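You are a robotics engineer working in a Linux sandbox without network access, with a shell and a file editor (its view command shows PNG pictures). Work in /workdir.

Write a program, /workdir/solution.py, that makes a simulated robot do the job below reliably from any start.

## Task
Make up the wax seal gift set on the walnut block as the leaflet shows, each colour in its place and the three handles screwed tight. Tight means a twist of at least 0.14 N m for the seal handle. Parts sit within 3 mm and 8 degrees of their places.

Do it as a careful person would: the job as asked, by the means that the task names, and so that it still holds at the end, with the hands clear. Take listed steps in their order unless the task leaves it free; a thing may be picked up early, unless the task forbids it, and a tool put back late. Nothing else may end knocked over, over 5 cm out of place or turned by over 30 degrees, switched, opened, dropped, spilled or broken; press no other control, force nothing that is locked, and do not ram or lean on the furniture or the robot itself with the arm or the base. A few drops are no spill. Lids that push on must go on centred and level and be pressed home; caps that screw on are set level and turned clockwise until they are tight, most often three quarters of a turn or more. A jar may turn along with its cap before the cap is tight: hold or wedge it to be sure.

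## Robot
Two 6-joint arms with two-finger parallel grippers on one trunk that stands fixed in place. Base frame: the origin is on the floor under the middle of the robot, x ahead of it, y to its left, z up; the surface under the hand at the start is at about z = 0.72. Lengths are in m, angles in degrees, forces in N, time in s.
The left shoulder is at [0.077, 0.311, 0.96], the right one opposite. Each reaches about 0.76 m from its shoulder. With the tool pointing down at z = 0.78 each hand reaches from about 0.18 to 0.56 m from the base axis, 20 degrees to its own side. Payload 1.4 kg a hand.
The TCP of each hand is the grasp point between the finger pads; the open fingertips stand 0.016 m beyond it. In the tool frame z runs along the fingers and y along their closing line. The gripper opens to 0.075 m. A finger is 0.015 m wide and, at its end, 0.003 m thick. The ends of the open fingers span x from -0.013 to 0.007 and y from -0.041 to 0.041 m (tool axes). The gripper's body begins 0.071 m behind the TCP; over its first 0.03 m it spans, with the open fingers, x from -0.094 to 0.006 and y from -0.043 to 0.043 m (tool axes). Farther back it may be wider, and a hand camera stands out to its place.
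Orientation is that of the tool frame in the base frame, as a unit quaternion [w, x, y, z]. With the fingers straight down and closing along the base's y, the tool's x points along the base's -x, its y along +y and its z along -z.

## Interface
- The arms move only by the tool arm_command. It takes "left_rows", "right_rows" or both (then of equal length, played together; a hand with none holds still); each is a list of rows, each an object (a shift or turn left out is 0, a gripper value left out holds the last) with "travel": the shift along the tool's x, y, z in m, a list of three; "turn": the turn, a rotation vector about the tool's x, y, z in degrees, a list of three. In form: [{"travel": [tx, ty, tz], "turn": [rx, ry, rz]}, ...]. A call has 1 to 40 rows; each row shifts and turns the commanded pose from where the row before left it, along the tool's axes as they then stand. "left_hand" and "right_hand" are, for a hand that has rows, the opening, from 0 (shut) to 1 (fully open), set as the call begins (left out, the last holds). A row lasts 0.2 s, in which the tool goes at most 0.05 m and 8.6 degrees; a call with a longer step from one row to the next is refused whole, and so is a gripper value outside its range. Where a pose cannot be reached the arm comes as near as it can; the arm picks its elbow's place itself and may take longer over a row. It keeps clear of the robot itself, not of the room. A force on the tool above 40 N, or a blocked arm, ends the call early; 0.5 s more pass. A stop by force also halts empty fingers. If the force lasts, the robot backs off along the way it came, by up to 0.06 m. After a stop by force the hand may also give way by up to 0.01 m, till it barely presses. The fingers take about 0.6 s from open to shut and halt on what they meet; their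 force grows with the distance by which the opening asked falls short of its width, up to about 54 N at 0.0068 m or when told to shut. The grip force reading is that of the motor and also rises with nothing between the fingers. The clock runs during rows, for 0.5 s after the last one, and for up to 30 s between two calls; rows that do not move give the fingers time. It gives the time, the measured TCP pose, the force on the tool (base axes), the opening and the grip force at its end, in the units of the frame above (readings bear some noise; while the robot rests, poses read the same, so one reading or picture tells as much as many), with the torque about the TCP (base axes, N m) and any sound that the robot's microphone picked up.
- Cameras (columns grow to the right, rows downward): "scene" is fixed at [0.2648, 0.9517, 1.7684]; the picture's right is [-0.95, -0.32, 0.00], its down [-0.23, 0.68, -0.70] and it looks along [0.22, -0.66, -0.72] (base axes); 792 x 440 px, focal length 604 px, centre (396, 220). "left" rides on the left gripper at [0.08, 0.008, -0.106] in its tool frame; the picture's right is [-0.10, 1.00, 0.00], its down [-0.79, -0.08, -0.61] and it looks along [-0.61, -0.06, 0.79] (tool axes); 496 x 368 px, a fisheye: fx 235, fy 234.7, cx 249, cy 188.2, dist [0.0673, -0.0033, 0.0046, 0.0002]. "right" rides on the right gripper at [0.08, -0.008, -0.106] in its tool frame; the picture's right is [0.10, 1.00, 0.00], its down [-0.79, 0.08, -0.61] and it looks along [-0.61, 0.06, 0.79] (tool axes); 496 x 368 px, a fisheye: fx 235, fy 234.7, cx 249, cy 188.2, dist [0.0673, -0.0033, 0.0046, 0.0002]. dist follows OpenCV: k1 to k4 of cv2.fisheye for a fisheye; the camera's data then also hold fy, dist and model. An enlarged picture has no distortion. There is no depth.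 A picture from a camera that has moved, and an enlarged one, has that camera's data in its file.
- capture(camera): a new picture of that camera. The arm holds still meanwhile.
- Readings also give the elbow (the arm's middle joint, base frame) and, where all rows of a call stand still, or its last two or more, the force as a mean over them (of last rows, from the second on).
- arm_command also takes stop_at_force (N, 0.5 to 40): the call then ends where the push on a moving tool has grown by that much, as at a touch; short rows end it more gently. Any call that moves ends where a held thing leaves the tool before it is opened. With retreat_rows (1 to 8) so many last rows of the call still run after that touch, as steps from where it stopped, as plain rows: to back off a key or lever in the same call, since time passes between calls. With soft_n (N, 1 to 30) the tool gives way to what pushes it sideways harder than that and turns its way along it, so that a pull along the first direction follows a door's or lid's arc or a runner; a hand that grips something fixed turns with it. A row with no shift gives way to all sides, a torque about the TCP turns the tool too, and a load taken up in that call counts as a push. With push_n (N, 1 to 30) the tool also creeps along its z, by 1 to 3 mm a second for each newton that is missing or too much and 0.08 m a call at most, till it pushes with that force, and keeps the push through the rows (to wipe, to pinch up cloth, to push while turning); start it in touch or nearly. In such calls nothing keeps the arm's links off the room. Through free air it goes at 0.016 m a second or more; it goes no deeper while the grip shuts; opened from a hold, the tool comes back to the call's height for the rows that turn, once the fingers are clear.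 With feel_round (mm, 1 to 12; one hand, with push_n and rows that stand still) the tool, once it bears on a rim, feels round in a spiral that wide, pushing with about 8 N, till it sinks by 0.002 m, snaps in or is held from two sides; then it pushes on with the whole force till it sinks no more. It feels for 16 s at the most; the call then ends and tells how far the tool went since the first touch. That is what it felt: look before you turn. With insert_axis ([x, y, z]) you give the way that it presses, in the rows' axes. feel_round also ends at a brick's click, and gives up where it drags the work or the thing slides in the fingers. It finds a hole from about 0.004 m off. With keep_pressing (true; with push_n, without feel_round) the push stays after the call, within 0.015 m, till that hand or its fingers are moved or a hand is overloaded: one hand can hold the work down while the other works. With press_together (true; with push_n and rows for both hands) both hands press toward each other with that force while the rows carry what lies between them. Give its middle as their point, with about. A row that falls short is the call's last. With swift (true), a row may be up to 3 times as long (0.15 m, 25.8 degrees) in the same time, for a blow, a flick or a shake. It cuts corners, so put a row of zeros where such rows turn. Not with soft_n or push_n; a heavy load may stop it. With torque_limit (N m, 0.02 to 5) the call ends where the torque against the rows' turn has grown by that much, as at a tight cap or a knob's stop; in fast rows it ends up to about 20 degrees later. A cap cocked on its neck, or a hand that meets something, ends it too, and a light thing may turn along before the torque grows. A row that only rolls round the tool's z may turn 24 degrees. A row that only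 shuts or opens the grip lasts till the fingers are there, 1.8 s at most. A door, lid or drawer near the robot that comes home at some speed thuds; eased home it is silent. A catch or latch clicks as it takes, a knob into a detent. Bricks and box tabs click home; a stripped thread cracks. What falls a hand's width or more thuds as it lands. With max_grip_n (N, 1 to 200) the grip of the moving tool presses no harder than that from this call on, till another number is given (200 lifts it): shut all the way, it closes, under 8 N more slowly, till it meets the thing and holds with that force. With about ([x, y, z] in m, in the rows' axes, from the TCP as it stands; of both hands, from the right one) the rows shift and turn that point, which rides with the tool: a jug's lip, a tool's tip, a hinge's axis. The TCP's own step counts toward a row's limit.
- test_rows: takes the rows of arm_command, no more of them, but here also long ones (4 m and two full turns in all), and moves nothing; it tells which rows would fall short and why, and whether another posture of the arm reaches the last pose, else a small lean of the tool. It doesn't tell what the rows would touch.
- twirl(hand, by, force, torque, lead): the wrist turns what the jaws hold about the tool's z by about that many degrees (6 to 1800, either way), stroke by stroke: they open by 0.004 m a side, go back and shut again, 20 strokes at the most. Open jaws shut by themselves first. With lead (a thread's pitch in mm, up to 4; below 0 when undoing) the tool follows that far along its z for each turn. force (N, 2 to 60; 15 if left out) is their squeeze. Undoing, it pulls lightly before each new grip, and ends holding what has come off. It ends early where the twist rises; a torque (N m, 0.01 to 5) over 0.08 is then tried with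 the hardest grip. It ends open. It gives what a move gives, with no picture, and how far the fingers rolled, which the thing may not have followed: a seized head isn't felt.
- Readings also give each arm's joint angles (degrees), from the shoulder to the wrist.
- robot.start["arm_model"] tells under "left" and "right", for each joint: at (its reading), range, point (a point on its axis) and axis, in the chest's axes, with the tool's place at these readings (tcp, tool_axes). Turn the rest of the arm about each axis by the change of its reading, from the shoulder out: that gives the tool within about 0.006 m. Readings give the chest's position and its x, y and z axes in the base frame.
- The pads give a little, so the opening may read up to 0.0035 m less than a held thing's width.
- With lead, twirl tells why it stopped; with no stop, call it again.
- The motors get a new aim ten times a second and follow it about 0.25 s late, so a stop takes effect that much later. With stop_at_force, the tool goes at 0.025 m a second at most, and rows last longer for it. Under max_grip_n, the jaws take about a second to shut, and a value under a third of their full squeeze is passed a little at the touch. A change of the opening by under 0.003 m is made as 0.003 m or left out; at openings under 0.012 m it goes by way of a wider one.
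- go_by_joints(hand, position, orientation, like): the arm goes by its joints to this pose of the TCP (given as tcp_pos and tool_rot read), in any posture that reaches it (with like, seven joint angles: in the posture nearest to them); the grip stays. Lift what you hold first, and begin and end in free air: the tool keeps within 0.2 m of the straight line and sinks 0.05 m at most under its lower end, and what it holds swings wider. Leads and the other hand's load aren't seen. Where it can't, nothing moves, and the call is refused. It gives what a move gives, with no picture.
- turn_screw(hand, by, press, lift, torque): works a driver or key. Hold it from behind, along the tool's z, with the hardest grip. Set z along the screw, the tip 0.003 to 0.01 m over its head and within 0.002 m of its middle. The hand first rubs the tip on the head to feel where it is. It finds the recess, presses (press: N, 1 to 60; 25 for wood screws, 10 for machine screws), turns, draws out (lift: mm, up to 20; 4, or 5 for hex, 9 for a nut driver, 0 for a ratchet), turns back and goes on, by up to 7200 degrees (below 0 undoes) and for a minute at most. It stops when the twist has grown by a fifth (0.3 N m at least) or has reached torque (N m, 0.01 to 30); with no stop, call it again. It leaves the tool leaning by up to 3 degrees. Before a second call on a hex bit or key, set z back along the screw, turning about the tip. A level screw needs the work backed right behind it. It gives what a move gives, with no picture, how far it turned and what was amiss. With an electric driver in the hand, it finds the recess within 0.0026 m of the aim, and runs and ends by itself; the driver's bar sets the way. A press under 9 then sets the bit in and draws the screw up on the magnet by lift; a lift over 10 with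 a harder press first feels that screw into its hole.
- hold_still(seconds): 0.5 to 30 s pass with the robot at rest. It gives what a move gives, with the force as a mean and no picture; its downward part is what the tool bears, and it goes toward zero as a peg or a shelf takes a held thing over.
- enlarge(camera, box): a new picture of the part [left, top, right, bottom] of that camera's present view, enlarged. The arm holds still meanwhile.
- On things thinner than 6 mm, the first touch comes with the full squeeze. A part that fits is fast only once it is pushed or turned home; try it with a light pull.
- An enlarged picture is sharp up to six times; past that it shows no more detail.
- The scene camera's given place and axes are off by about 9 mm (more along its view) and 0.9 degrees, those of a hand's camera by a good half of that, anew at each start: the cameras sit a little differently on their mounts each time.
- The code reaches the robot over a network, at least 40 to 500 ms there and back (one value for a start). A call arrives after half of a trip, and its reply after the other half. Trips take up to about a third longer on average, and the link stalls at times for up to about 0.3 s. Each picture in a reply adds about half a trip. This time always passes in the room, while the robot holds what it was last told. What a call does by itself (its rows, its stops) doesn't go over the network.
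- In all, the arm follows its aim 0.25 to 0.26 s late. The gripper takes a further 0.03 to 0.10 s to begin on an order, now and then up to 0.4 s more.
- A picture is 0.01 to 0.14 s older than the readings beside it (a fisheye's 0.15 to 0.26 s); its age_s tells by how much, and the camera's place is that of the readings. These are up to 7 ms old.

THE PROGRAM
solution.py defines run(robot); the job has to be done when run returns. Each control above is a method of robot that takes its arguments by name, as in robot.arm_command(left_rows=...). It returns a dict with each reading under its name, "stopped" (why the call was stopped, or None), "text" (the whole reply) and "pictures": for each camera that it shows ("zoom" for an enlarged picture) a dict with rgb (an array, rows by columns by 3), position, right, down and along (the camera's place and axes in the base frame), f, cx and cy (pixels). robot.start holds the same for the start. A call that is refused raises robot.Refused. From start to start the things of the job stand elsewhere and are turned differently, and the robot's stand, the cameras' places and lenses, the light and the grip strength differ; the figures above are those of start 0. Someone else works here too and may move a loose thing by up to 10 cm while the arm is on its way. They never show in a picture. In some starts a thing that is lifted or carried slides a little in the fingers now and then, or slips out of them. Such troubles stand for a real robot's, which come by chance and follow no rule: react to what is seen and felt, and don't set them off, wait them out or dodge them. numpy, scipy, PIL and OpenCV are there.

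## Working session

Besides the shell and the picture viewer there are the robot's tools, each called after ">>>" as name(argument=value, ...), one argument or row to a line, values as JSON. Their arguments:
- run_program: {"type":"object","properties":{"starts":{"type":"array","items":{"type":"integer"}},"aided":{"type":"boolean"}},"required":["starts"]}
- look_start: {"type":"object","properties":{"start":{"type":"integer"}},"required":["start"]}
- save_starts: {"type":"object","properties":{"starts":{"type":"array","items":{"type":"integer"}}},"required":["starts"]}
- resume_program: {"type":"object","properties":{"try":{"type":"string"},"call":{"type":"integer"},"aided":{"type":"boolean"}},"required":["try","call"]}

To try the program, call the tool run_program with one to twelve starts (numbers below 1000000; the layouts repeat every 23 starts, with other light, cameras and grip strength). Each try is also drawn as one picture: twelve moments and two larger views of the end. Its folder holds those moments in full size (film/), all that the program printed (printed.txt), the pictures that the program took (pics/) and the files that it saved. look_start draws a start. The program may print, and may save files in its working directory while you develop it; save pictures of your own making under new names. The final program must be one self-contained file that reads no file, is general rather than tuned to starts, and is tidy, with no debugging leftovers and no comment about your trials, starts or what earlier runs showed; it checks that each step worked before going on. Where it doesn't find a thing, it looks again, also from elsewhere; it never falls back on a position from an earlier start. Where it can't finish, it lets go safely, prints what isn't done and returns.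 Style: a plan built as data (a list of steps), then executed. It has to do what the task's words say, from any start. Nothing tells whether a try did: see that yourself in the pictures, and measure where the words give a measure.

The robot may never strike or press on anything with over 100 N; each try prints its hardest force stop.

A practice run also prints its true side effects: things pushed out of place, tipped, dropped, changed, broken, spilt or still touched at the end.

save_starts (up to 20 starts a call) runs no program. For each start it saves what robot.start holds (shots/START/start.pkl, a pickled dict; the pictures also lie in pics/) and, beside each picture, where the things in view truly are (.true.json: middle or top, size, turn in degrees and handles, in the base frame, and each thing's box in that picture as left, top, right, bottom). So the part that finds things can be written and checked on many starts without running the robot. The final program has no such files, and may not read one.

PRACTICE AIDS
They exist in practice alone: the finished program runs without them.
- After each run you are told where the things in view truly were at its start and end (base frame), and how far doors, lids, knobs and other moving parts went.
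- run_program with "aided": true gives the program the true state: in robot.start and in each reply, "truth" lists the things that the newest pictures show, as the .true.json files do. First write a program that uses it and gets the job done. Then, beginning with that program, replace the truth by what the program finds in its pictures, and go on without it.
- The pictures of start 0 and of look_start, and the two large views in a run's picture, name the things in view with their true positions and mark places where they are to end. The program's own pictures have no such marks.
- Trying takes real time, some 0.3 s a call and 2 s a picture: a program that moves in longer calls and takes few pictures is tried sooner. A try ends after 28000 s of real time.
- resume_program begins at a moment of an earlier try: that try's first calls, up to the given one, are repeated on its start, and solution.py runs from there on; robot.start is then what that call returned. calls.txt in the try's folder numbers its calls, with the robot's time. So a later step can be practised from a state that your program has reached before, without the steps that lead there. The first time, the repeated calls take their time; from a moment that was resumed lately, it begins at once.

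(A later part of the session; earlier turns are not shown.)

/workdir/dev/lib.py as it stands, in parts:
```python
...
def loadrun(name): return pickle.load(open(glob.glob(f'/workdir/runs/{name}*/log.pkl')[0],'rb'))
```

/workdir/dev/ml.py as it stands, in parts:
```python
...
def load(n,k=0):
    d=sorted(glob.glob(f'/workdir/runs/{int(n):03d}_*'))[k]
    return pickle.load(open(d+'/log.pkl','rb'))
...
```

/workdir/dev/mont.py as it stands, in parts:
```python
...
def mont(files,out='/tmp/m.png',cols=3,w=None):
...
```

View /tmp/m.png

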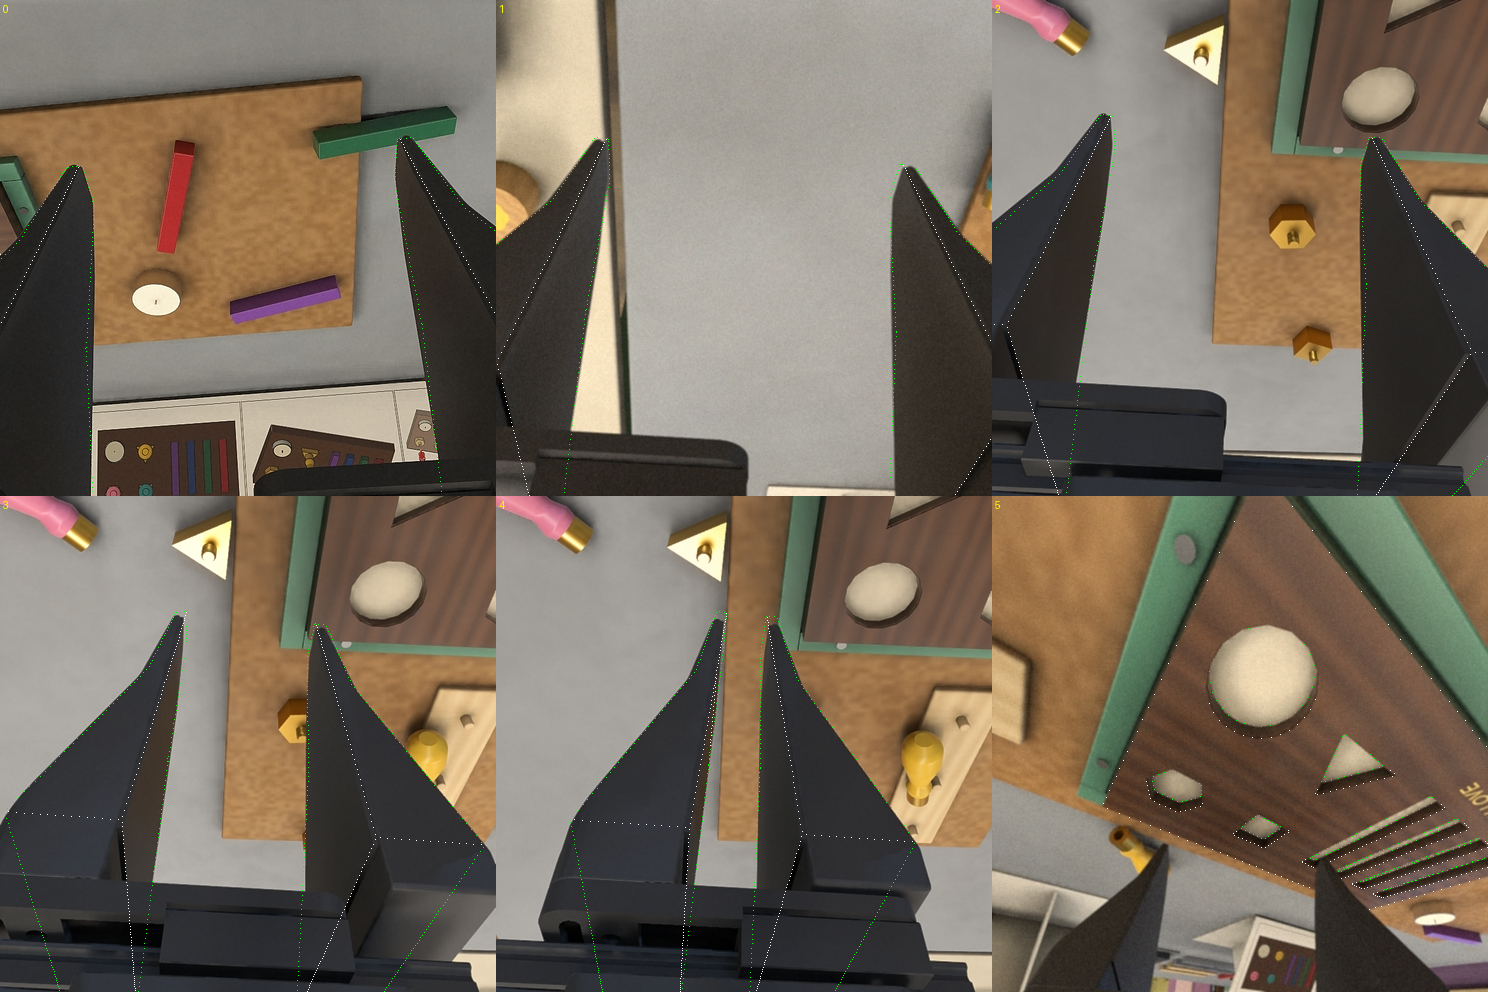

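```bash
cd /workdir; ls -la dev; ls runs; wc -l dev/*.py
```

```text
total 116
drwxr-xr-x 2 agent agent 4096 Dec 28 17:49 .
drwxr-xr-x 7 agent agent 4096 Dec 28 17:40 ..
-rw-r--r-- 1 agent agent 1055 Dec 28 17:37 c1.py
-rw-r--r-- 1 agent agent 5611 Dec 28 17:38 c2.py
-rw-r--r-- 1 agent agent 1519 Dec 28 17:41 c3.py
-rw-r--r-- 1 agent agent 3338 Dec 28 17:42 c4.py
-rw-r--r-- 1 agent agent 1687 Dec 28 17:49 c5.py
-rw-r--r-- 1 agent agent  812 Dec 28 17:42 dbg.py
-rw-r--r-- 1 agent agent 1221 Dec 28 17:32 e1.py
-rw-r--r-- 1 agent agent 2472 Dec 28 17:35 e2.py
-rw-r--r-- 1 agent agent 1301 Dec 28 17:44 e3.py
-rw-r--r-- 1 agent agent 1310 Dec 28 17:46 e4.py
-rw-r--r-- 1 agent agent 2113 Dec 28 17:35 explib.py
-rw-r--r-- 1 agent agent 5540 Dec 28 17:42 geo.py
-rw-r--r-- 1 agent agent  510 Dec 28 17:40 grid.py
-rw-r--r-- 1 agent agent 5426 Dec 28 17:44 hand.py
-rw-r--r-- 1 agent agent 2728 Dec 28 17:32 kin.py
-rw-r--r-- 1 agent agent  329 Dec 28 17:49 lib.py
-rwxr-xr-x 1 agent agent   55 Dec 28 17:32 mk.sh
-rw-r--r-- 1 agent agent  461 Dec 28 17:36 ml.py
-rw-r--r-- 1 agent agent 1038 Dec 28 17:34 mont.py
-rw-r--r-- 1 agent agent 1095 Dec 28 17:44 rec.py
-rw-r--r-- 1 agent agent  687 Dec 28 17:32 t1.py
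-rw-r--r-- 1 agent agent 2719 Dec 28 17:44 things.py
-rw-r--r-- 1 agent agent 5114 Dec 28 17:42 vis.py
002_start1
003_start1
004_start1
005_start1
006_start4
007_start0
007_start24
007_start26
007_start31
008_start26
   17 dev/c1.py
   90 dev/c2.py
   22 dev/c3.py
   49 dev/c4.py
   29 dev/c5.py
   13 dev/dbg.py
   21 dev/e1.py
   48 dev/e2.py
   25 dev/e3.py
   23 dev/e4.py
   37 dev/explib.py
  165 dev/geo.py
   10 dev/grid.py
  119 dev/hand.py
   74 dev/kin.py
    6 dev/lib.py
    9 dev/ml.py
   19 dev/mont.py
   25 dev/rec.py
   16 dev/t1.py
   58 dev/things.py
  101 dev/vis.py
  976 total
```

```bash
cd /workdir/dev; cat geo.py vis.py
```

```text
import cv2
import numpy as np
from scipy.spatial import ConvexHull
from scipy.spatial.transform import Rotation

# ---------------------------------------------------------------- geometry

MM = 0.001
X, Y, Z = np.eye(3)


def unit(v):
    v = np.asarray(v, float)
    return v / np.maximum(np.linalg.norm(v, axis=-1, keepdims=True), 1e-12)


def length(v):
    return np.linalg.norm(v, axis=-1)


def shift(p):
    T = np.eye(4)
    T[:3, 3] = p
    return T


def frame(R, p=(0, 0, 0)):
    T = shift(p)
    T[:3, :3] = R
    return T


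def turn(vector, about=(0, 0, 0)):
    """Rotation by a vector in degrees about a point."""
    R = cv2.Rodrigues(np.radians(np.asarray(vector, float)))[0]
    return frame(R, about - R @ about)


def turn_of(T):
    return Rotation.from_matrix(T[:3, :3]).as_rotvec(degrees=True)


def inv(T):
    return np.linalg.inv(T)


def apply(T, points):
    return np.asarray(points) @ T[:3, :3].T + T[:3, 3]


def angle(a, b):
    return np.degrees(np.arccos(np.clip(unit(a) @ unit(b), -1, 1)))


def swing(a, b):
    """Rotation vector of the shortest turn from direction a to direction b."""
    return unit(np.cross(a, b) + 1e-9 * X) * angle(a, b)


def offset(A, B):
    """What takes pose A to pose B: a rotation vector and a shift, in the axes that both are given in."""
    return turn_of(B @ inv(A)), B[:3, 3] - A[:3, 3]


def nudged(T, rotation, travel):
    return shift(travel) @ turn(rotation, T[:3, 3]) @ T


def polygon(sides, inner, phase=0.0):
    a = np.radians(phase + (np.arange(sides) + 0.5) * 360 / sides)
    return inner / np.cos(np.pi / sides) * np.stack([np.cos(a), np.sin(a)], 1)


def rectangle(x, y):
    return np.array([[x, y], [-x, y], [-x, -y], [x, -y]]) / 2


def ring(outline, z):
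    return np.c_[outline, np.full(len(outline), z)]


def spread(A, B, gap):
    """Points about a gap apart on the segments A-B, and the segment of each."""
    count = np.maximum(1, np.round(length(B - A) / gap)).astype(int)
    index = np.repeat(np.arange(len(A)), count)
    part = (np.arange(count.sum()) - np.repeat(np.cumsum(count) - count, count) + 0.5) / count[index]
    return A[index] + (B - A)[index] * part[:, None], index


class Solid:
    """A convex body."""

    def __init__(self, corners):
        hull = ConvexHull(corners)
        self.corners = hull.points[hull.vertices]
        self.planes = hull.equations[np.unique(hull.equations.round(5) + 0.0, axis=0, return_index=True)[1]]
        face = np.repeat(np.arange(len(hull.simplices)), 3)
        k = np.tile(np.arange(3), len(hull.simplices))
        other = hull.neighbors[face, k]
        bend = (hull.equations[face, :3] * hull.equations[other, :3]).sum(1)
        keep = (face < other) & (bend < 0.9999)
        self.ends = [hull.points[hull.simplices[face, (k + i) % 3]][keep] for i in (1, 2)]
        self.sides = hull.equations[face[keep]], hull.equations[other[keep]]
        self.sharp = bend[keep] < 0.6
        self.middle = self.corners.mean(0)
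        self.radius = length(self.corners - self.middle).max()

    def distance(self, points):
        return (points @ self.planes[:, :3].T + self.planes[:, 3]).max(-1)

    def entry(self, eye, points):
        """How far from the eye to each point the line of sight enters the body (inf where it misses)."""
        start = self.planes @ np.r_[eye, 1]
        slope = (points - eye) @ self.planes[:, :3].T + 1e-12
        t = -start / slope
        enter, leave = np.where(slope < 0, t, 0).max(1), np.where(slope > 0, t, np.inf).min(1)
        return np.where(enter < leave, enter, np.inf)

    def edges(self, eye, gap):
        """Points on the edges that face the eye, their directions, and which of them lie on the outline."""
        first, second = (side @ np.r_[eye, 1] > 0 for side in self.sides)
        keep = (first != second) | (first & self.sharp)
        A, B = (end[keep] for end in self.ends)
        points, i = spread(A, B, gap)
        along = unit(B - A)[i]
        along *= np.sign((np.cross(points - eye, along) * (self.middle - points)).sum(1))[:, None]
        return points, along, (first != second)[keep][i]


def prism(outline, low, high):
    return Solid(np.r_[ring(outline, low), ring(outline, high)] * MM)


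def lathe(*profile, sides=28):
    return Solid(np.concatenate([ring(polygon(sides, r), z) for z, r in profile]) * MM)


def box(low, high):
    return Solid(np.array(np.meshgrid(*zip(low, high))).reshape(3, -1).T * MM)


class Shape:
    """A rigid thing made of convex bodies."""

    def __init__(self, *solids):
        self.solids = solids
        self.corners = np.concatenate([s.corners for s in solids])

    def distance(self, points):
        return np.min([s.distance(points) for s in self.solids], 0)

    def entry(self, eye, points):
        return np.min([s.entry(eye, points) for s in self.solids], 0)

    def edges(self, eye, gap):
        """Visible edge points; along an outline the thing lies to the right in the picture."""
        found = []
        for solid in self.solids:
            points, along, outline = solid.edges(eye, gap)
            beside = points - 0.2 * MM * unit(np.cross(points - eye, along))
            entry = np.min([np.full(len(points), np.inf)]
                           + [s.entry(eye, beside) for s in self.solids if s is not solid], 0)
            keep = (entry > 1.005) & (np.isinf(entry) | (entry > 1.02) | ~outline)
            found.append((points[keep], along[keep], (outline & np.isinf(entry))[keep]))
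        return [np.concatenate(x) for x in zip(*found)]


# ---------------------------------------------------------------- pictures

def sample(image, pixels):
    grid = pixels.astype(np.float32).reshape(len(pixels), -1, 2)
    values = cv2.remap(image, grid, None, cv2.INTER_LINEAR, borderMode=cv2.BORDER_REPLICATE)
    return values.reshape(pixels.shape[:-1] + image.shape[2:])


class View:
    """An enlarged picture. tone holds log brightness, red over green and green over blue."""

    def __init__(self, picture, pose, cast=(1, 1, 1)):
        self.rgb, self.pose = picture["rgb"], pose
        self.f, self.centre = picture["f"], np.array([picture["cx"], picture["cy"]]) - 0.5
        self.colour = cv2.GaussianBlur(self.rgb.astype(np.float32), (0, 0), 0.8) / np.float32(cast)
        r, g, b = np.moveaxis(np.log(self.colour + 15), 2, 0)
        self.tone = np.dstack([0.3 * r + 0.5 * g + 0.2 * b, 2 * (r - g), 1.5 * (g - b)])

    @property
    def eye(self):
        return self.pose[:3, 3]

    def pixels(self, points):
        local = (points - self.eye) @ self.pose[:3, :3]
        return local[..., :2] / np.maximum(local[..., 2:], 1e-3) * self.f + self.centre

    def rays(self, pixels):
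        flat = (np.asarray(pixels, float) - self.centre) / self.f
        return unit(np.concatenate([flat, np.ones_like(flat[..., :1])], -1) @ self.pose[:3, :3].T)

    def on_level(self, pixels, z):
        rays = self.rays(pixels)
        return self.eye + rays * (z - self.eye[2]) / np.minimum(rays[..., 2:], -1e-3)

    def shows(self, pixels, border=3):
        return ((pixels > border) & (pixels < np.array(self.rgb.shape[1::-1]) - 1 - border)).all(-1)

    def hidden(self, points, things):
        hidden = np.zeros(len(points), bool)
        for shape, T in things:
            back = inv(T)
            hidden |= shape.entry(apply(back, self.eye), apply(back, points)) < 0.99
        return hidden


def edge_marks(view, shape, T, likeness, blockers, span):
    """Looks across every visible edge of a shape for steps in the picture."""
    gap = max(0.6 * MM, 5 * length(T[:3, 3] - view.eye) / view.f)
    points, along, outline = shape.edges(apply(inv(T), view.eye), gap)
    points, along = apply(T, points), along @ T[:3, :3].T
    pixels = view.pixels(points)
    keep = view.shows(pixels)
    keep[keep] = ~view.hidden(points[keep], blockers)
    if keep.sum() < 12:
        return None
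    points, along, outline, pixels = points[keep], along[keep], outline[keep], pixels[keep]
    tangent = unit(view.pixels(points + 1e-4 * along) - pixels)
    normal = tangent[:, ::-1] * [-1, 1]
    steps = np.arange(-np.ceil(span) - 4, np.ceil(span) + 5)
    line = pixels[:, None] + steps[:, None] * normal[:, None]
    tone = np.mean([sample(view.tone, line + k * tangent[:, None]) for k in (-2, 0, 2)], 0)
    change = length(tone[:, 2:] - tone[:, :-2])
    before, peak, after = change[:, 2:-4], change[:, 3:-3], change[:, 4:-2]
    place = steps[4:-4] + 0.5 * np.clip((before - after) / np.minimum(before - 2 * peak + after, -1e-6), -1, 1)
    weight = (peak >= before) * (peak > after) * peak ** 2 / (peak ** 2 + 0.07 ** 2) * (peak > 0.025)
    if likeness is not None:
        like = sample(likeness, line)
        inside, outside = like[:, 7:-1], like[:, 1:-7]
        weight = weight * np.where(outline[:, None], np.clip(0.2 + 0.3 * inside + inside - outside, 0.03, 1), 0.7)
    return points, normal, place, weight, outline


def fit(view, shape, T, leeway, likeness=None, blockers=(), span=12.0, axes=np.eye(3), expected=None):
    """Moves a shape till its edges lie on the picture's, and tells what share of them do.

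    leeway holds the likely turns (degrees) and shifts (mm) from the expected pose, about and along the axes."""
    expected = T if expected is None else expected
    scale = np.r_[np.radians(leeway[:3]), np.array(leeway[3:]) * MM]
    widths = [span * 0.6 ** i for i in range(12) if span * 0.6 ** i > 1.2] + [1.0, 0.8]
    for width in widths:
        marks = edge_marks(view, shape, T, likeness, blockers, 2.5 * width)
        if marks is None:
            return T, 0.0
        points, normal, place, weight, _ = marks
        local = (points - view.eye) @ view.pose[:3, :3]
        pull = np.c_[normal, -(normal * local[:, :2]).sum(1) / local[:, 2]] * view.f / local[:, 2:]
        pull = pull @ view.pose[:3, :3].T
        J = np.c_[np.cross(points - T[:3, 3], pull) @ axes, pull @ axes] * scale
        rotation, travel = offset(T, expected)
        home = np.r_[np.radians(rotation) @ axes, travel @ axes] / scale
        step = np.zeros(6)
        for _ in range(4):
            near = weight * np.exp(-0.5 * ((place - (J @ step)[:, None]) / width) ** 2)
            total = near.sum(1) + 1e-9
            trust = total / (total + 0.15) / (2.0 * width) ** 2
            target = (near * place).sum(1) / total
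            step = np.linalg.solve(J.T @ (J * trust[:, None]) + np.eye(6), J.T @ (trust * target) + home)
        T = nudged(T, axes @ np.degrees(step[:3] * scale[:3]), axes @ (step[3:] * scale[3:]))
    return T, float((weight * np.exp(-0.5 * ((place - (J @ step)[:, None]) / 1.2) ** 2)).max(1).mean())
```

```bash
cd /workdir/dev; cat things.py hand.py rec.py dbg.py lib.py mk.sh
```

```text
# ---------------------------------------------------------------- the kit (mm; the block's frame has its origin
# in the middle of its top, x from the lettering to the far edge)

TABLE, BLOCK_TOP, POCKET_DEPTH = 0.720, 0.748, 6.8
POCKETS = {
    "slot 1": ((0, 105), lambda e: rectangle(91.7 + 2 * e, 14.2 + 2 * e)),
    "slot 2": ((0, 75), lambda e: rectangle(91.7 + 2 * e, 14.2 + 2 * e)),
    "slot 3": ((0, 45), lambda e: rectangle(91.7 + 2 * e, 14.2 + 2 * e)),
    "slot 4": ((0, 15), lambda e: rectangle(91.7 + 2 * e, 14.2 + 2 * e)),
    "round": ((-36, -98), lambda e: polygon(16, 19.8 + e)),
    "triangle": ((-32, -40), lambda e: polygon(3, 10.5 + e, 180)),
    "hexagon": ((36, -100), lambda e: polygon(6, 14 + e)),
    "square": ((36, -40), lambda e: polygon(4, 12.5 + e)),
}


class BlockTop:
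    """The edges of the block: those of the pale pocket floors as far as they show, the rims and the top's border."""

    def __init__(self):
        self.rings = [[ring(outline(e) + middle, z) * MM for e, z in ((0, -6.6), (0, -1), (0.75, 0))]
                      for middle, outline in POCKETS.values()]
        self.border = ring(rectangle(150, 260), 0) * MM

    def edges(self, eye, gap):
        def walk(loop, gap):
            following = np.roll(loop, -1, 0)
            points, i = spread(loop, following, gap)
            return points, -unit(following - loop)[i]

        def depth_inside(points, loop):
            seen = eye + (points - eye) * (loop[0, 2] - eye[2]) / (points[:, 2:] - eye[2])
            return ((seen[:, None] - loop) * np.cross(Z, unit(np.roll(loop, -1, 0) - loop))).sum(-1).min(1)

        points, along = walk(self.border, 2 * gap)
        found = [(points, along, np.zeros(len(points), bool))]
        for loops in self.rings:
            for loop in loops:
                points, along = walk(loop, gap)
                inside = [depth_inside(points, other) for other in loops if other is not loop]
                pale = np.min(inside, 0) > 0
                keep = pale | ((loop is loops[2]) & (inside[0] < -3 * MM))
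                found.append((points[keep], along[keep], pale[keep]))
        return [np.concatenate(x) for x in zip(*found)]


def die_shape(sides, inner, phase=0):
    return Shape(prism(polygon(sides, inner, phase), 0, 16), lathe((16, 3.95), (23.5, 3.95), (25, 2.95), sides=20))


BLOCK = BlockTop()
STICK = Shape(prism(rectangle(90, 13), 0, 15))
TEA_LIGHT = Shape(lathe((0, 18.9), (16, 18.9)))
TRIANGLE, HEXAGON, SQUARE = die_shape(3, 10, 180), die_shape(6, 13.5), die_shape(4, 12)
HANDLE = Shape(lathe((0, 7.9), (12, 7.9)), lathe((12, 7.9), (16.5, 9.4), (26, 6.9)),
               lathe((26, 6.9), (50, 13.45), (66, 13.45), (70, 11.3), (75, 5.9)))


# ---------------------------------------------------------------- the robot

SIDE = {"left": 1.0, "right": -1.0}
JOINT_RANGE = np.array([[-140, 140], [-88, 118], [16, 175], [-88, 88], [-88, 88], [-118, 118]], float)
FULL_OPENING = 0.075


def finger_solids(side):
    """A finger whose pad lies at y = 0, from sections (z, x from, x to, y from, y to)."""
    sections = [(16, -4.5, 5, -1, 1.2), (14, -7.3, 6.5, -1, 1.8), (-12, -26.5, 6.5, 0.5, 5.3), (-53, -80, 6.5, 3, 22.5)]
    corners = [[(x, side * y, z) for x in (a, b) for y in (c, d)] for z, a, b, c, d in sections]
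    return [Solid(np.concatenate(part) * MM) for part in (corners[:3], corners[2:])]


FINGERS = {side: Shape(*finger_solids(side)) for side in (-1, 1)}
PALM = Shape(box((-90, -43, -101), (8, 43, -62)))


def tool_pose(p, heading=0.0, lean=0.0):
    """Fingers down, turned to a heading and leaning out along it, with the camera behind."""
    return shift(p) @ turn(Z * heading) @ turn(Y * (180 - lean))


def joint_angles(name, T):
    x, z = T[..., :3, 0], T[..., :3, 2]
    wrist = T[..., :3, 3] - 0.1663 * z - 0.044 * x - [0.06, 0.3 * SIDE[name], 0.96]
    outward = unit(wrist * [1, 1, 0])
    pitch = np.arctan2((z * outward).sum(-1), z[..., 2]) % (2 * np.pi)
    out = (wrist * outward).sum(-1) - 0.02 - 0.074 * np.sin(pitch)
    up = wrist[..., 2] - 0.074 * np.cos(pitch)
    upper, fore = 0.264, 0.2523
    cosine = (out ** 2 + up ** 2 - upper ** 2 - fore ** 2) / (2 * upper * fore)
    bend = np.arccos(np.clip(cosine, -1, 1))
    shoulder = np.arctan2(out, up) - np.arctan2(fore * np.sin(bend), upper + fore * np.cos(bend))
    elbow = bend + np.radians(13.77)
    level = np.cos(pitch)[..., None] * outward - np.sin(pitch)[..., None] * Z
    return np.degrees(np.stack([
        np.arctan2(wrist[..., 1], wrist[..., 0]), shoulder, elbow - np.maximum(cosine - 1, 0), pitch - shoulder - elbow,
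        np.arcsin(np.clip((z * np.cross(Z, outward)).sum(-1), -1, 1)),
        np.arctan2((np.cross(level, x) * z).sum(-1), (level * x).sum(-1))], -1))


def joint_room(name, T):
    """Degrees left to the nearest joint's end; below zero the pose is out of reach."""
    angles = joint_angles(name, T)
    return np.minimum(angles - JOINT_RANGE[:, 0], JOINT_RANGE[:, 1] - angles).min(-1)


def between(A, B, step=0.04, degrees=7.5):
    rotation, travel = offset(A, B)
    n = int(max(1, np.ceil(length(travel) / step), np.ceil(length(rotation) / degrees)))
    return [nudged(A, rotation * i / n, travel * i / n) for i in range(1, n + 1)]


class Hand:
    """One arm with its camera. Poses are true ones: the readings, corrected by what the camera last saw."""

    def __init__(self, robot, name):
        self.robot, self.name, self.reply = robot, name, robot.start
        self.lens = robot.start["pictures"][name]
        self.error = np.zeros(3), np.zeros(3)
        self.cast = np.ones(3)
        axes = np.array([self.lens[k] for k in ("right", "down", "along")]).T
        self.mount = inv(self.reading) @ frame(Rotation.from_matrix(axes).as_matrix(), self.lens["position"])

    def read(self, what):
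        return self.reply[f"{self.name}_{what}"]

    @property
    def reading(self):
        return frame(Rotation.from_quat(np.roll(self.read("tool_rot"), -1)).as_matrix(), self.read("tcp_pos"))

    @property
    def pose(self):
        return nudged(self.reading, *self.error)

    @property
    def width(self):
        return self.read("width")

    def as_read(self, T):
        return nudged(T, -self.error[0], -self.error[1])

    def blockers(self):
        return [(FINGERS[s], self.pose @ shift(s * Y * self.width / 2)) for s in (-1, 1)] + [(PALM, self.pose)]

    def follow(self, poses, opening=None, rest=1, **options):
        chain = [self.reading] + [self.as_read(T) for T in poses]
        steps = [inv(A) @ B for A, B in zip(chain, chain[1:])]
        rows = [{"travel": S[:3, 3].tolist(), "turn": turn_of(S).tolist()} for S in steps] + [{}] * rest
        if opening is not None:
            options[f"{self.name}_hand"] = float(np.clip(opening / FULL_OPENING, 0, 1))
        for i in range(0, len(rows), 40):
            self.reply = self.robot.arm_command(**{f"{self.name}_rows": rows[i:i + 40]}, **options)
            if self.reply["stopped"]:
                break
        return self.reply["stopped"]

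    def move(self, T, step=0.04, **options):
        return self.follow(between(self.pose, T, step), **options)

    def look(self, points, border=8):
        """An enlarged picture of the part of the view that holds these points."""
        local = apply(inv(self.pose @ self.mount), points)
        off_axis = np.minimum(np.arctan2(length(local[:, :2]), local[:, 2]), 1.0)
        bent = off_axis * np.polyval(np.r_[self.lens["dist"][::-1], 1], off_axis ** 2)
        pixels = unit(local[:, :2]) * bent[:, None] * self.lens["f"] + [self.lens["cx"], self.lens["cy"]]
        middle = (pixels.min(0) + pixels.max(0)) / 2
        half = np.maximum(np.ptp(pixels, axis=0) / 2 + border, 40)
        size = np.array(self.lens["rgb"].shape[1::-1])
        half = np.minimum(half, size / 2)
        middle = np.clip(middle, half, size - half)
        return self.enlarge(np.r_[middle - half, middle + half])

    def enlarge(self, window):
        picture = self.robot.enlarge(camera=self.name, box=[int(v) for v in window])["pictures"]["zoom"]
        return View(picture, self.pose @ self.mount, self.cast)

import pickle, time
np.set_printoptions(precision=2, suppress=True, linewidth=200)
LOG = []
TRUTH = {}
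class Recorder:
    def __init__(s, robot):
        s.robot, s.start, s.Refused = robot, robot.start, robot.Refused
        s.note(robot.start)
    def note(s, r):
        if "truth" in r: TRUTH["now"] = [t for t in r["truth"] if "size" in t]
    def __getattr__(s, k):
        def call(**a):
            r = getattr(s.robot, k)(**a); s.note(r); TRUTH["calls"] = TRUTH.get("calls", 0) + 1
            return r
        return call
_enlarge = Hand.enlarge
def _logged(self, window):
    v = _enlarge(self, window)
    LOG.append(dict(hand=self.name, pic=dict(rgb=v.rgb, f=v.f, cx=v.centre[0] + .5, cy=v.centre[1] + .5), pose=v.pose, tool=self.pose, reading=self.reading, mount=self.mount, cast=self.cast, width=self.width, truth=TRUTH.get("now"), call=TRUTH.get("calls"), joints=self.read("joint angles")))
    v.index = len(LOG) - 1
    return v
Hand.enlarge = _logged
def save(): pickle.dump(LOG, open("log.pkl", "wb"))
def truth(name): return [t for t in TRUTH["now"] if name in t["name"]]
def overlay(view,items,k=1,blockers=()):
    im=cv2.resize(view.rgb,None,fx=k,fy=k,interpolation=cv2.INTER_CUBIC) if k!=1 else view.rgb.copy()
    for shape,T,col in items:
        P,_,o=shape.edges(apply(inv(T),view.eye),max(0.6*MM,5*length(T[:3,3]-view.eye)/view.f)); P=apply(T,P)
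        hid=view.hidden(P,blockers)
        for p,oo in zip(view.pixels(P[~hid]),o[~hid]):
            if abs(p).max()<3000:
                q=((p+.5)*k-.5).round().astype(int); im[max(q[1],0):max(q[1]+1+(k>1),0),max(q[0],0):max(q[0]+1+(k>1),0)]=col if oo else (255,255,255)
    return im
def pic_pose(p): return frame(np.array([p[k] for k in ("right","down","along")]).T,p["position"])
def read_pose(r, h):
    q = r[h + "_tool_rot"]
    return frame(Rotation.from_quat([q[1], q[2], q[3], q[0]]).as_matrix(), r[h + "_tcp_pos"])
import os
for _f in ('geo','vis','things','hand','dbg'): exec(open('/workdir/dev/'+_f+'.py').read())
from ml import *
np.set_printoptions(precision=2,suppress=True,linewidth=200)
def LV(l): return View(l['pic'],l['pose'],l['cast'])
def loadrun(name): return pickle.load(open(glob.glob(f'/workdir/runs/{name}*/log.pkl')[0],'rb'))
#!/bin/bash
cd /workdir/dev; cat "$@" > ../solution.py
```

View /workdir/start0/pics/000_scene.png

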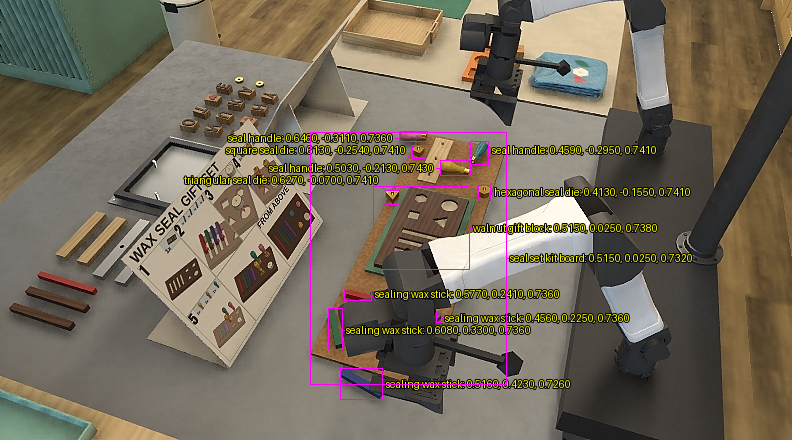

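```bash
cd /workdir/dev; cat e4.py c5.py ml.py mont.py; cat ../runs/007_start26/printed.txt | head -50; python3 -c "
import json
for t in json.load(open('/workdir/shots/0/pics/000_scene.true.json')) if True else []: print(t)
" | head -40; ls ../shots/0 ../shots/0/pics
```

```text
def run(robot):
    robot=Recorder(robot)
    h=Hand(robot,"right"); D=[]
    C=h.reading.copy()
    def go(T,rest=1,tag="",n=None):
        nonlocal C
        chain=[C]+(between(C,T) if n is None else [nudged(C,offset(C,T)[0]*i/n,offset(C,T)[1]*i/n) for i in range(1,n+1)])
        rows=[{"travel":S[:3,3].tolist(),"turn":turn_of(S).tolist()} for S in [inv(A)@B for A,B in zip(chain,chain[1:])]]+[{}]*rest
        h.reply=robot.arm_command(right_rows=rows); C=T
        D.append((tag,h.reply["time_s"],C.copy(),h.reading,h.read("joint angles"),h.read("contact_force")))
    def wait():
        h.reply=robot.hold_still(seconds=.5); D.append(("wait",h.reply["time_s"],C.copy(),h.reading,h.read("joint angles"),h.read("contact_force")))
    rg=np.random.default_rng(0)
    for T in (tool_pose([0.5,-0.1,0.82],20,30),tool_pose([0.59,-0.0,0.82],25,35)):
        go(T,0,"big"); wait(); wait()
        for k in range(3): go(T,0,"same")
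        for a in (X,Y,Z):
            for s in (1,1,1,1,-1,-1,-1,-1): go(shift(a*s*0.0005)@C,1,"step")
        for k in range(6):
            go(shift(rg.normal(size=3)*.01)@T,0,"away"); go(T,1,"back"); wait()
        for k in range(6):
            go(shift(rg.normal(size=3)*.01)@T,0,"away"); go(shift(Z*.008)@T,0,"over"); go(T,1,"down",4)
    pickle.dump(D,open("d.pkl","wb"))
from lib import *
import time
L=loadrun('007_start26')
def pair(w):
    return Shape(*[Solid(s.corners+side*Y*w/2) for side in (-1,1) for s in FINGERS[side].solids])
def pairfit(v,tool,w):
    like=np.clip((np.percentile(v.tone[...,0],85)-0.35-v.tone[...,0])/0.4,0,1)
    sh=pair(w); best=[]
    for d in ((0,0,0),(5,0,0),(-5,0,0),(0,5,0),(0,-5,0)):
        best.append(fit(v,sh,tool@shift(np.array(d)*MM),[.3,.3,.5,6,6,6],like,span=14,axes=tool[:3,:3],expected=tool))
    T,q=max(best,key=lambda b:b[1]); print([round(b[1],2) for b in best])
    return T,sh
out=[]; mounts={}
for l in L[:2]:
    v=LV(l); T,sh=pairfit(v,l['tool'],l['width']); E=inv(l['tool'])@T; print(l['hand'],E[:3,3]*1000,turn_of(E)); mounts[l['hand']]=inv(T)@v.pose
    out.append(overlay(v,[(sh,T,(0,255,0))],1))
L6=load(6)
for i in (25,26,27):
    l=L6[i]; v=View(l['pic'],pic_pose(l['pic'])); tool=read_pose(l['r'],'right'); T,sh=pairfit(v,tool,l['r']['right_width']); E=inv(tool)@T; print(E[:3,3]*1000,turn_of(E))
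    out.append(overlay(v,[(sh,T,(0,255,0))],1))
B=shift([.515,.125,.748])
for l in L[4:]:
    v=View(l['pic'],l['tool']@mounts[l['hand']]); like=np.clip((v.tone[...,0]-np.percentile(v.tone[...,0],25)-0.15)/0.5,0,1)
    tool=l['tool']; bl=[(FINGERS[s],tool@shift(s*Y*l['width']/2)) for s in (-1,1)]
    t=time.time(); R=[fit(v,BLOCK,turn(d,tool[:3,3])@B,[3,3,3,8,8,8],like,bl,span=16) for d in ((0,0,0),(3,0,0),(-3,0,0),(0,3,0),(0,-3,0),(0,0,3),(0,0,-3))]
    T,q=max(R,key=lambda b:b[1]); r,p=offset(tool,B@inv(T)@tool)
    print(l['hand'],np.round(l['joints']),'rot',r,'shift',p*1000,np.array([b[1] for b in R]),round(time.time()-t,1))
out.append(overlay(v,[(BLOCK,T,(0,255,0))],1,bl))
mont(out)
import sys,glob,pickle
from mont import mont
def load(n,k=0):
    d=sorted(glob.glob(f'/workdir/runs/{int(n):03d}_*'))[k]
    return pickle.load(open(d+'/log.pkl','rb'))
if __name__=='__main__':
    L=load(sys.argv[1])
    idx=[int(a) for a in sys.argv[2].split(',')]
    mont([L[i]['pic']['rgb'] for i in idx],cols=int(sys.argv[3]) if len(sys.argv)>3 else 3,w=int(sys.argv[4]) if len(sys.argv)>4 else None,out=sys.argv[5] if len(sys.argv)>5 else '/tmp/m.png')
import sys
from PIL import Image, ImageDraw
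def mont(files,out='/tmp/m.png',cols=3,w=None):
    ims=[Image.open(f).convert('RGB') if isinstance(f,str) else Image.fromarray(f) for f in files]
    if w: ims=[i.resize((w,int(i.height*w/i.width)),Image.LANCZOS) for i in ims]
    W=max(i.width for i in ims); H=max(i.height for i in ims)
    cols=min(cols,len(ims)); rows=(len(ims)+cols-1)//cols
    m=Image.new('RGB',(W*cols,H*rows))
    for k,i in enumerate(ims):
        m.paste(i,((k%cols)*W,(k//cols)*H))
        ImageDraw.Draw(m).text(((k%cols)*W+3,(k//cols)*H+3),files[k].split('/')[-1] if isinstance(files[k],str) else str(k),fill=(255,255,0))
    m.save(out)
if __name__=='__main__':
    import glob
    d=glob.glob(f'/workdir/runs/{int(sys.argv[1]):03d}_*')[0]
    fs=[]
    for a in sys.argv[2].split(','):
        fs+=sorted(glob.glob(f'{d}/pics/{int(a):03d}_*.png'))
    mont(fs,cols=int(sys.argv[3]) if len(sys.argv)>3 else 3,w=int(sys.argv[4]) if len(sys.argv)>4 else None,out=sys.argv[5] if len(sys.argv)>5 else '/tmp/m.png')
left 71 [2.2  2.2  2.2  0.46] [0.8  0.3  0.2  0.42] [ 0.4   0.5  -0.8   0.16] [ 0.6  -0.4  -0.6   0.26]
left 71 [ 0.2  -1.    0.1   0.56] [-0.5  -0.5  -0.2   0.12] [-0.5  -0.2   0.2   0.16] [0.6  0.8  0.7  0.25]
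left 59 [-0.8   2.2  -1.    0.56] [-0.8  -1.2  -0.3   0.29] [-0.1  -1.    0.5   0.13] [ 0.5 -0.3  0.3  0.2]
left 65 [ 1.9  -0.6   1.    0.91] [-0.7   0.3  -0.4   0.42] [-0.6   0.4  -0.4   0.34] [-0.6  -0.7  -0.3   0.18]
left 34 [0.   0.3  0.5  0.42] [ 0.1  -0.3   0.2   0.39] [0.7  0.5  0.1  0.16] [-0.8   0.5  -0.5   0.23]
left 42 [-2.   -0.7  -1.8   1.15] [1.2  0.1  0.2  0.36] [1.   0.1  0.4  0.49] [-0.1   0.8   0.4   0.34]
right 9 [5.5  3.4  5.   1.35] [-3.   -2.7  -6.1   1.16] [1.7  0.7  2.7  0.31] [-2.8  -2.8  -3.2   0.49]
right 30 [ 0.5  -0.4   0.4   0.64] [-0.6  -0.3  -1.    0.28] [1.9  1.2  3.6  0.77] [-0.6   0.4  -0.7   0.53]
skip
skip
skip
skip
time_s
things
../shots/0:
pics
start.pkl

../shots/0/pics:
000_left.json
000_left.png
000_left.true.json
000_right.json
000_right.png
000_right.true.json
000_scene.json
000_scene.png
000_scene.true.json
```

```bash
cd /workdir; python3 -c "
import json
for t in json.load(open('/workdir/shots/0/pics/000_scene.true.json'))['things']: print(t)
" | cut -c1-330 | head -24
```

```text
{'name': 'square seal die', 'centre': [0.613, -0.254, 0.741], 'size': [0.024, 0.024, 0.025], 'yaw': 72.0, 'tilt': 0, 'foot_top_z': [0.729, 0.754], 'box': [412, 145, 425, 158]}
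{'name': 'hexagonal seal die', 'centre': [0.413, -0.155, 0.741], 'size': [0.031, 0.027, 0.025], 'yaw': 159.0, 'tilt': 0, 'foot_top_z': [0.729, 0.754], 'box': [478, 185, 490, 199]}
{'name': 'triangular seal die', 'centre': [0.627, -0.07, 0.741], 'size': [0.035, 0.03, 0.025], 'yaw': -99.0, 'tilt': 0, 'foot_top_z': [0.729, 0.754], 'box': [385, 190, 399, 204]}
{'name': 'sealing wax stick', 'centre': [0.577, 0.241, 0.736], 'size': [0.013, 0.09, 0.015], 'yaw': 92.0, 'tilt': 0, 'foot_top_z': [0.729, 0.744], 'box': [344, 289, 371, 300]}
{'name': 'sealing wax stick', 'centre': [0.608, 0.33, 0.736], 'size': [0.013, 0.09, 0.015], 'yaw': 32.0, 'tilt': 0, 'foot_top_z': [0.729, 0.744], 'box': [328, 308, 342, 349]}
{'name': 'sealing wax stick', 'centre': [0.516, 0.423, 0.726], 'size': [0.013, 0.09, 0.015], 'yaw': -143.0, 'tilt': 90, 'foot_top_z': [0.72, 0.733], 'box': [340, 368, 382, 399]}
{'name': 'sealing wax stick', 'centre': [0.456, 0.225, 0.736], 'size': [0.013, 0.09, 0.015], 'yaw': -112.0, 'tilt': 0, 'foot_top_z': [0.729, 0.744], 'box': [436, 311, 441, 322]}
{'name': 'tea light', 'centre': [0.399, 0.154, 0.737], 'size': [0.038, 0.038, 0.016], 'yaw': -70.0, 'tilt': 0, 'foot_top_z': [0.729, 0.745]}
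{'name': 'seal handle', 'centre': [0.459, -0.295, 0.741], 'size': [0.027, 0.027, 0.075], 'yaw': -10.0, 'tilt': 83, 'foot_top_z': [0.719, 0.763], 'box': [470, 141, 488, 164]}
{'name': 'seal handle', 'centre': [0.646, -0.311, 0.736], 'size': [0.027, 0.027, 0.075], 'yaw': 4.0, 'tilt': 97, 'foot_top_z': [0.718, 0.754], 'box': [399, 131, 427, 141]}
{'name': 'seal handle', 'centre': [0.503, -0.213, 0.743], 'size': [0.027, 0.027, 0.075], 'yaw': -177.0, 'tilt': 81, 'foot_top_z': [0.724, 0.762], 'box': [440, 160, 470, 175]}
{'name': 'walnut gift block', 'centre': [0.515, 0.025, 0.738], 'size': [0.26, 0.15, 0.019], 'yaw': -90.0, 'tilt': 0, 'foot_top_z': [0.729, 0.748], 'box': [373, 186, 469, 269]}
{'name': 'seal set kit board', 'centre': [0.515, 0.025, 0.732], 'size': [0.74, 0.24, 0.024], 'yaw': -90.0, 'tilt': 0, 'foot_top_z': [0.72, 0.744], 'box': [310, 132, 506, 384]}
```

```bash
cd /workdir/dev; cat > c6.py <<'E'
from lib import *
L=loadrun('007_start26')
print([(l['hand'],l['width'],round(l['pic']['f'])) for l in L])
L6=load(6)
mont([L[0]['pic']['rgb'],L[1]['pic']['rgb']]+[L6[i]['pic']['rgb'] for i in (25,26,27)]+[L[-1]['pic']['rgb']])
E
python3 c6.py
```

```text
[('left', 0.075, 589), ('right', 0.075, 589), ('left', 0.075, 214), ('right', 0.075, 214), ('left', 0.075, 302), ('left', 0.075, 302), ('left', 0.075, 302), ('left', 0.075, 302), ('left', 0.075, 302), ('left', 0.075, 302), ('left', 0.075, 302), ('left', 0.075, 302), ('left', 0.075, 302), ('left', 0.075, 302), ('left', 0.075, 302), ('left', 0.075, 302), ('right', 0.075, 302), ('right', 0.075, 302), ('right', 0.075, 302), ('right', 0.075, 302)]
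```

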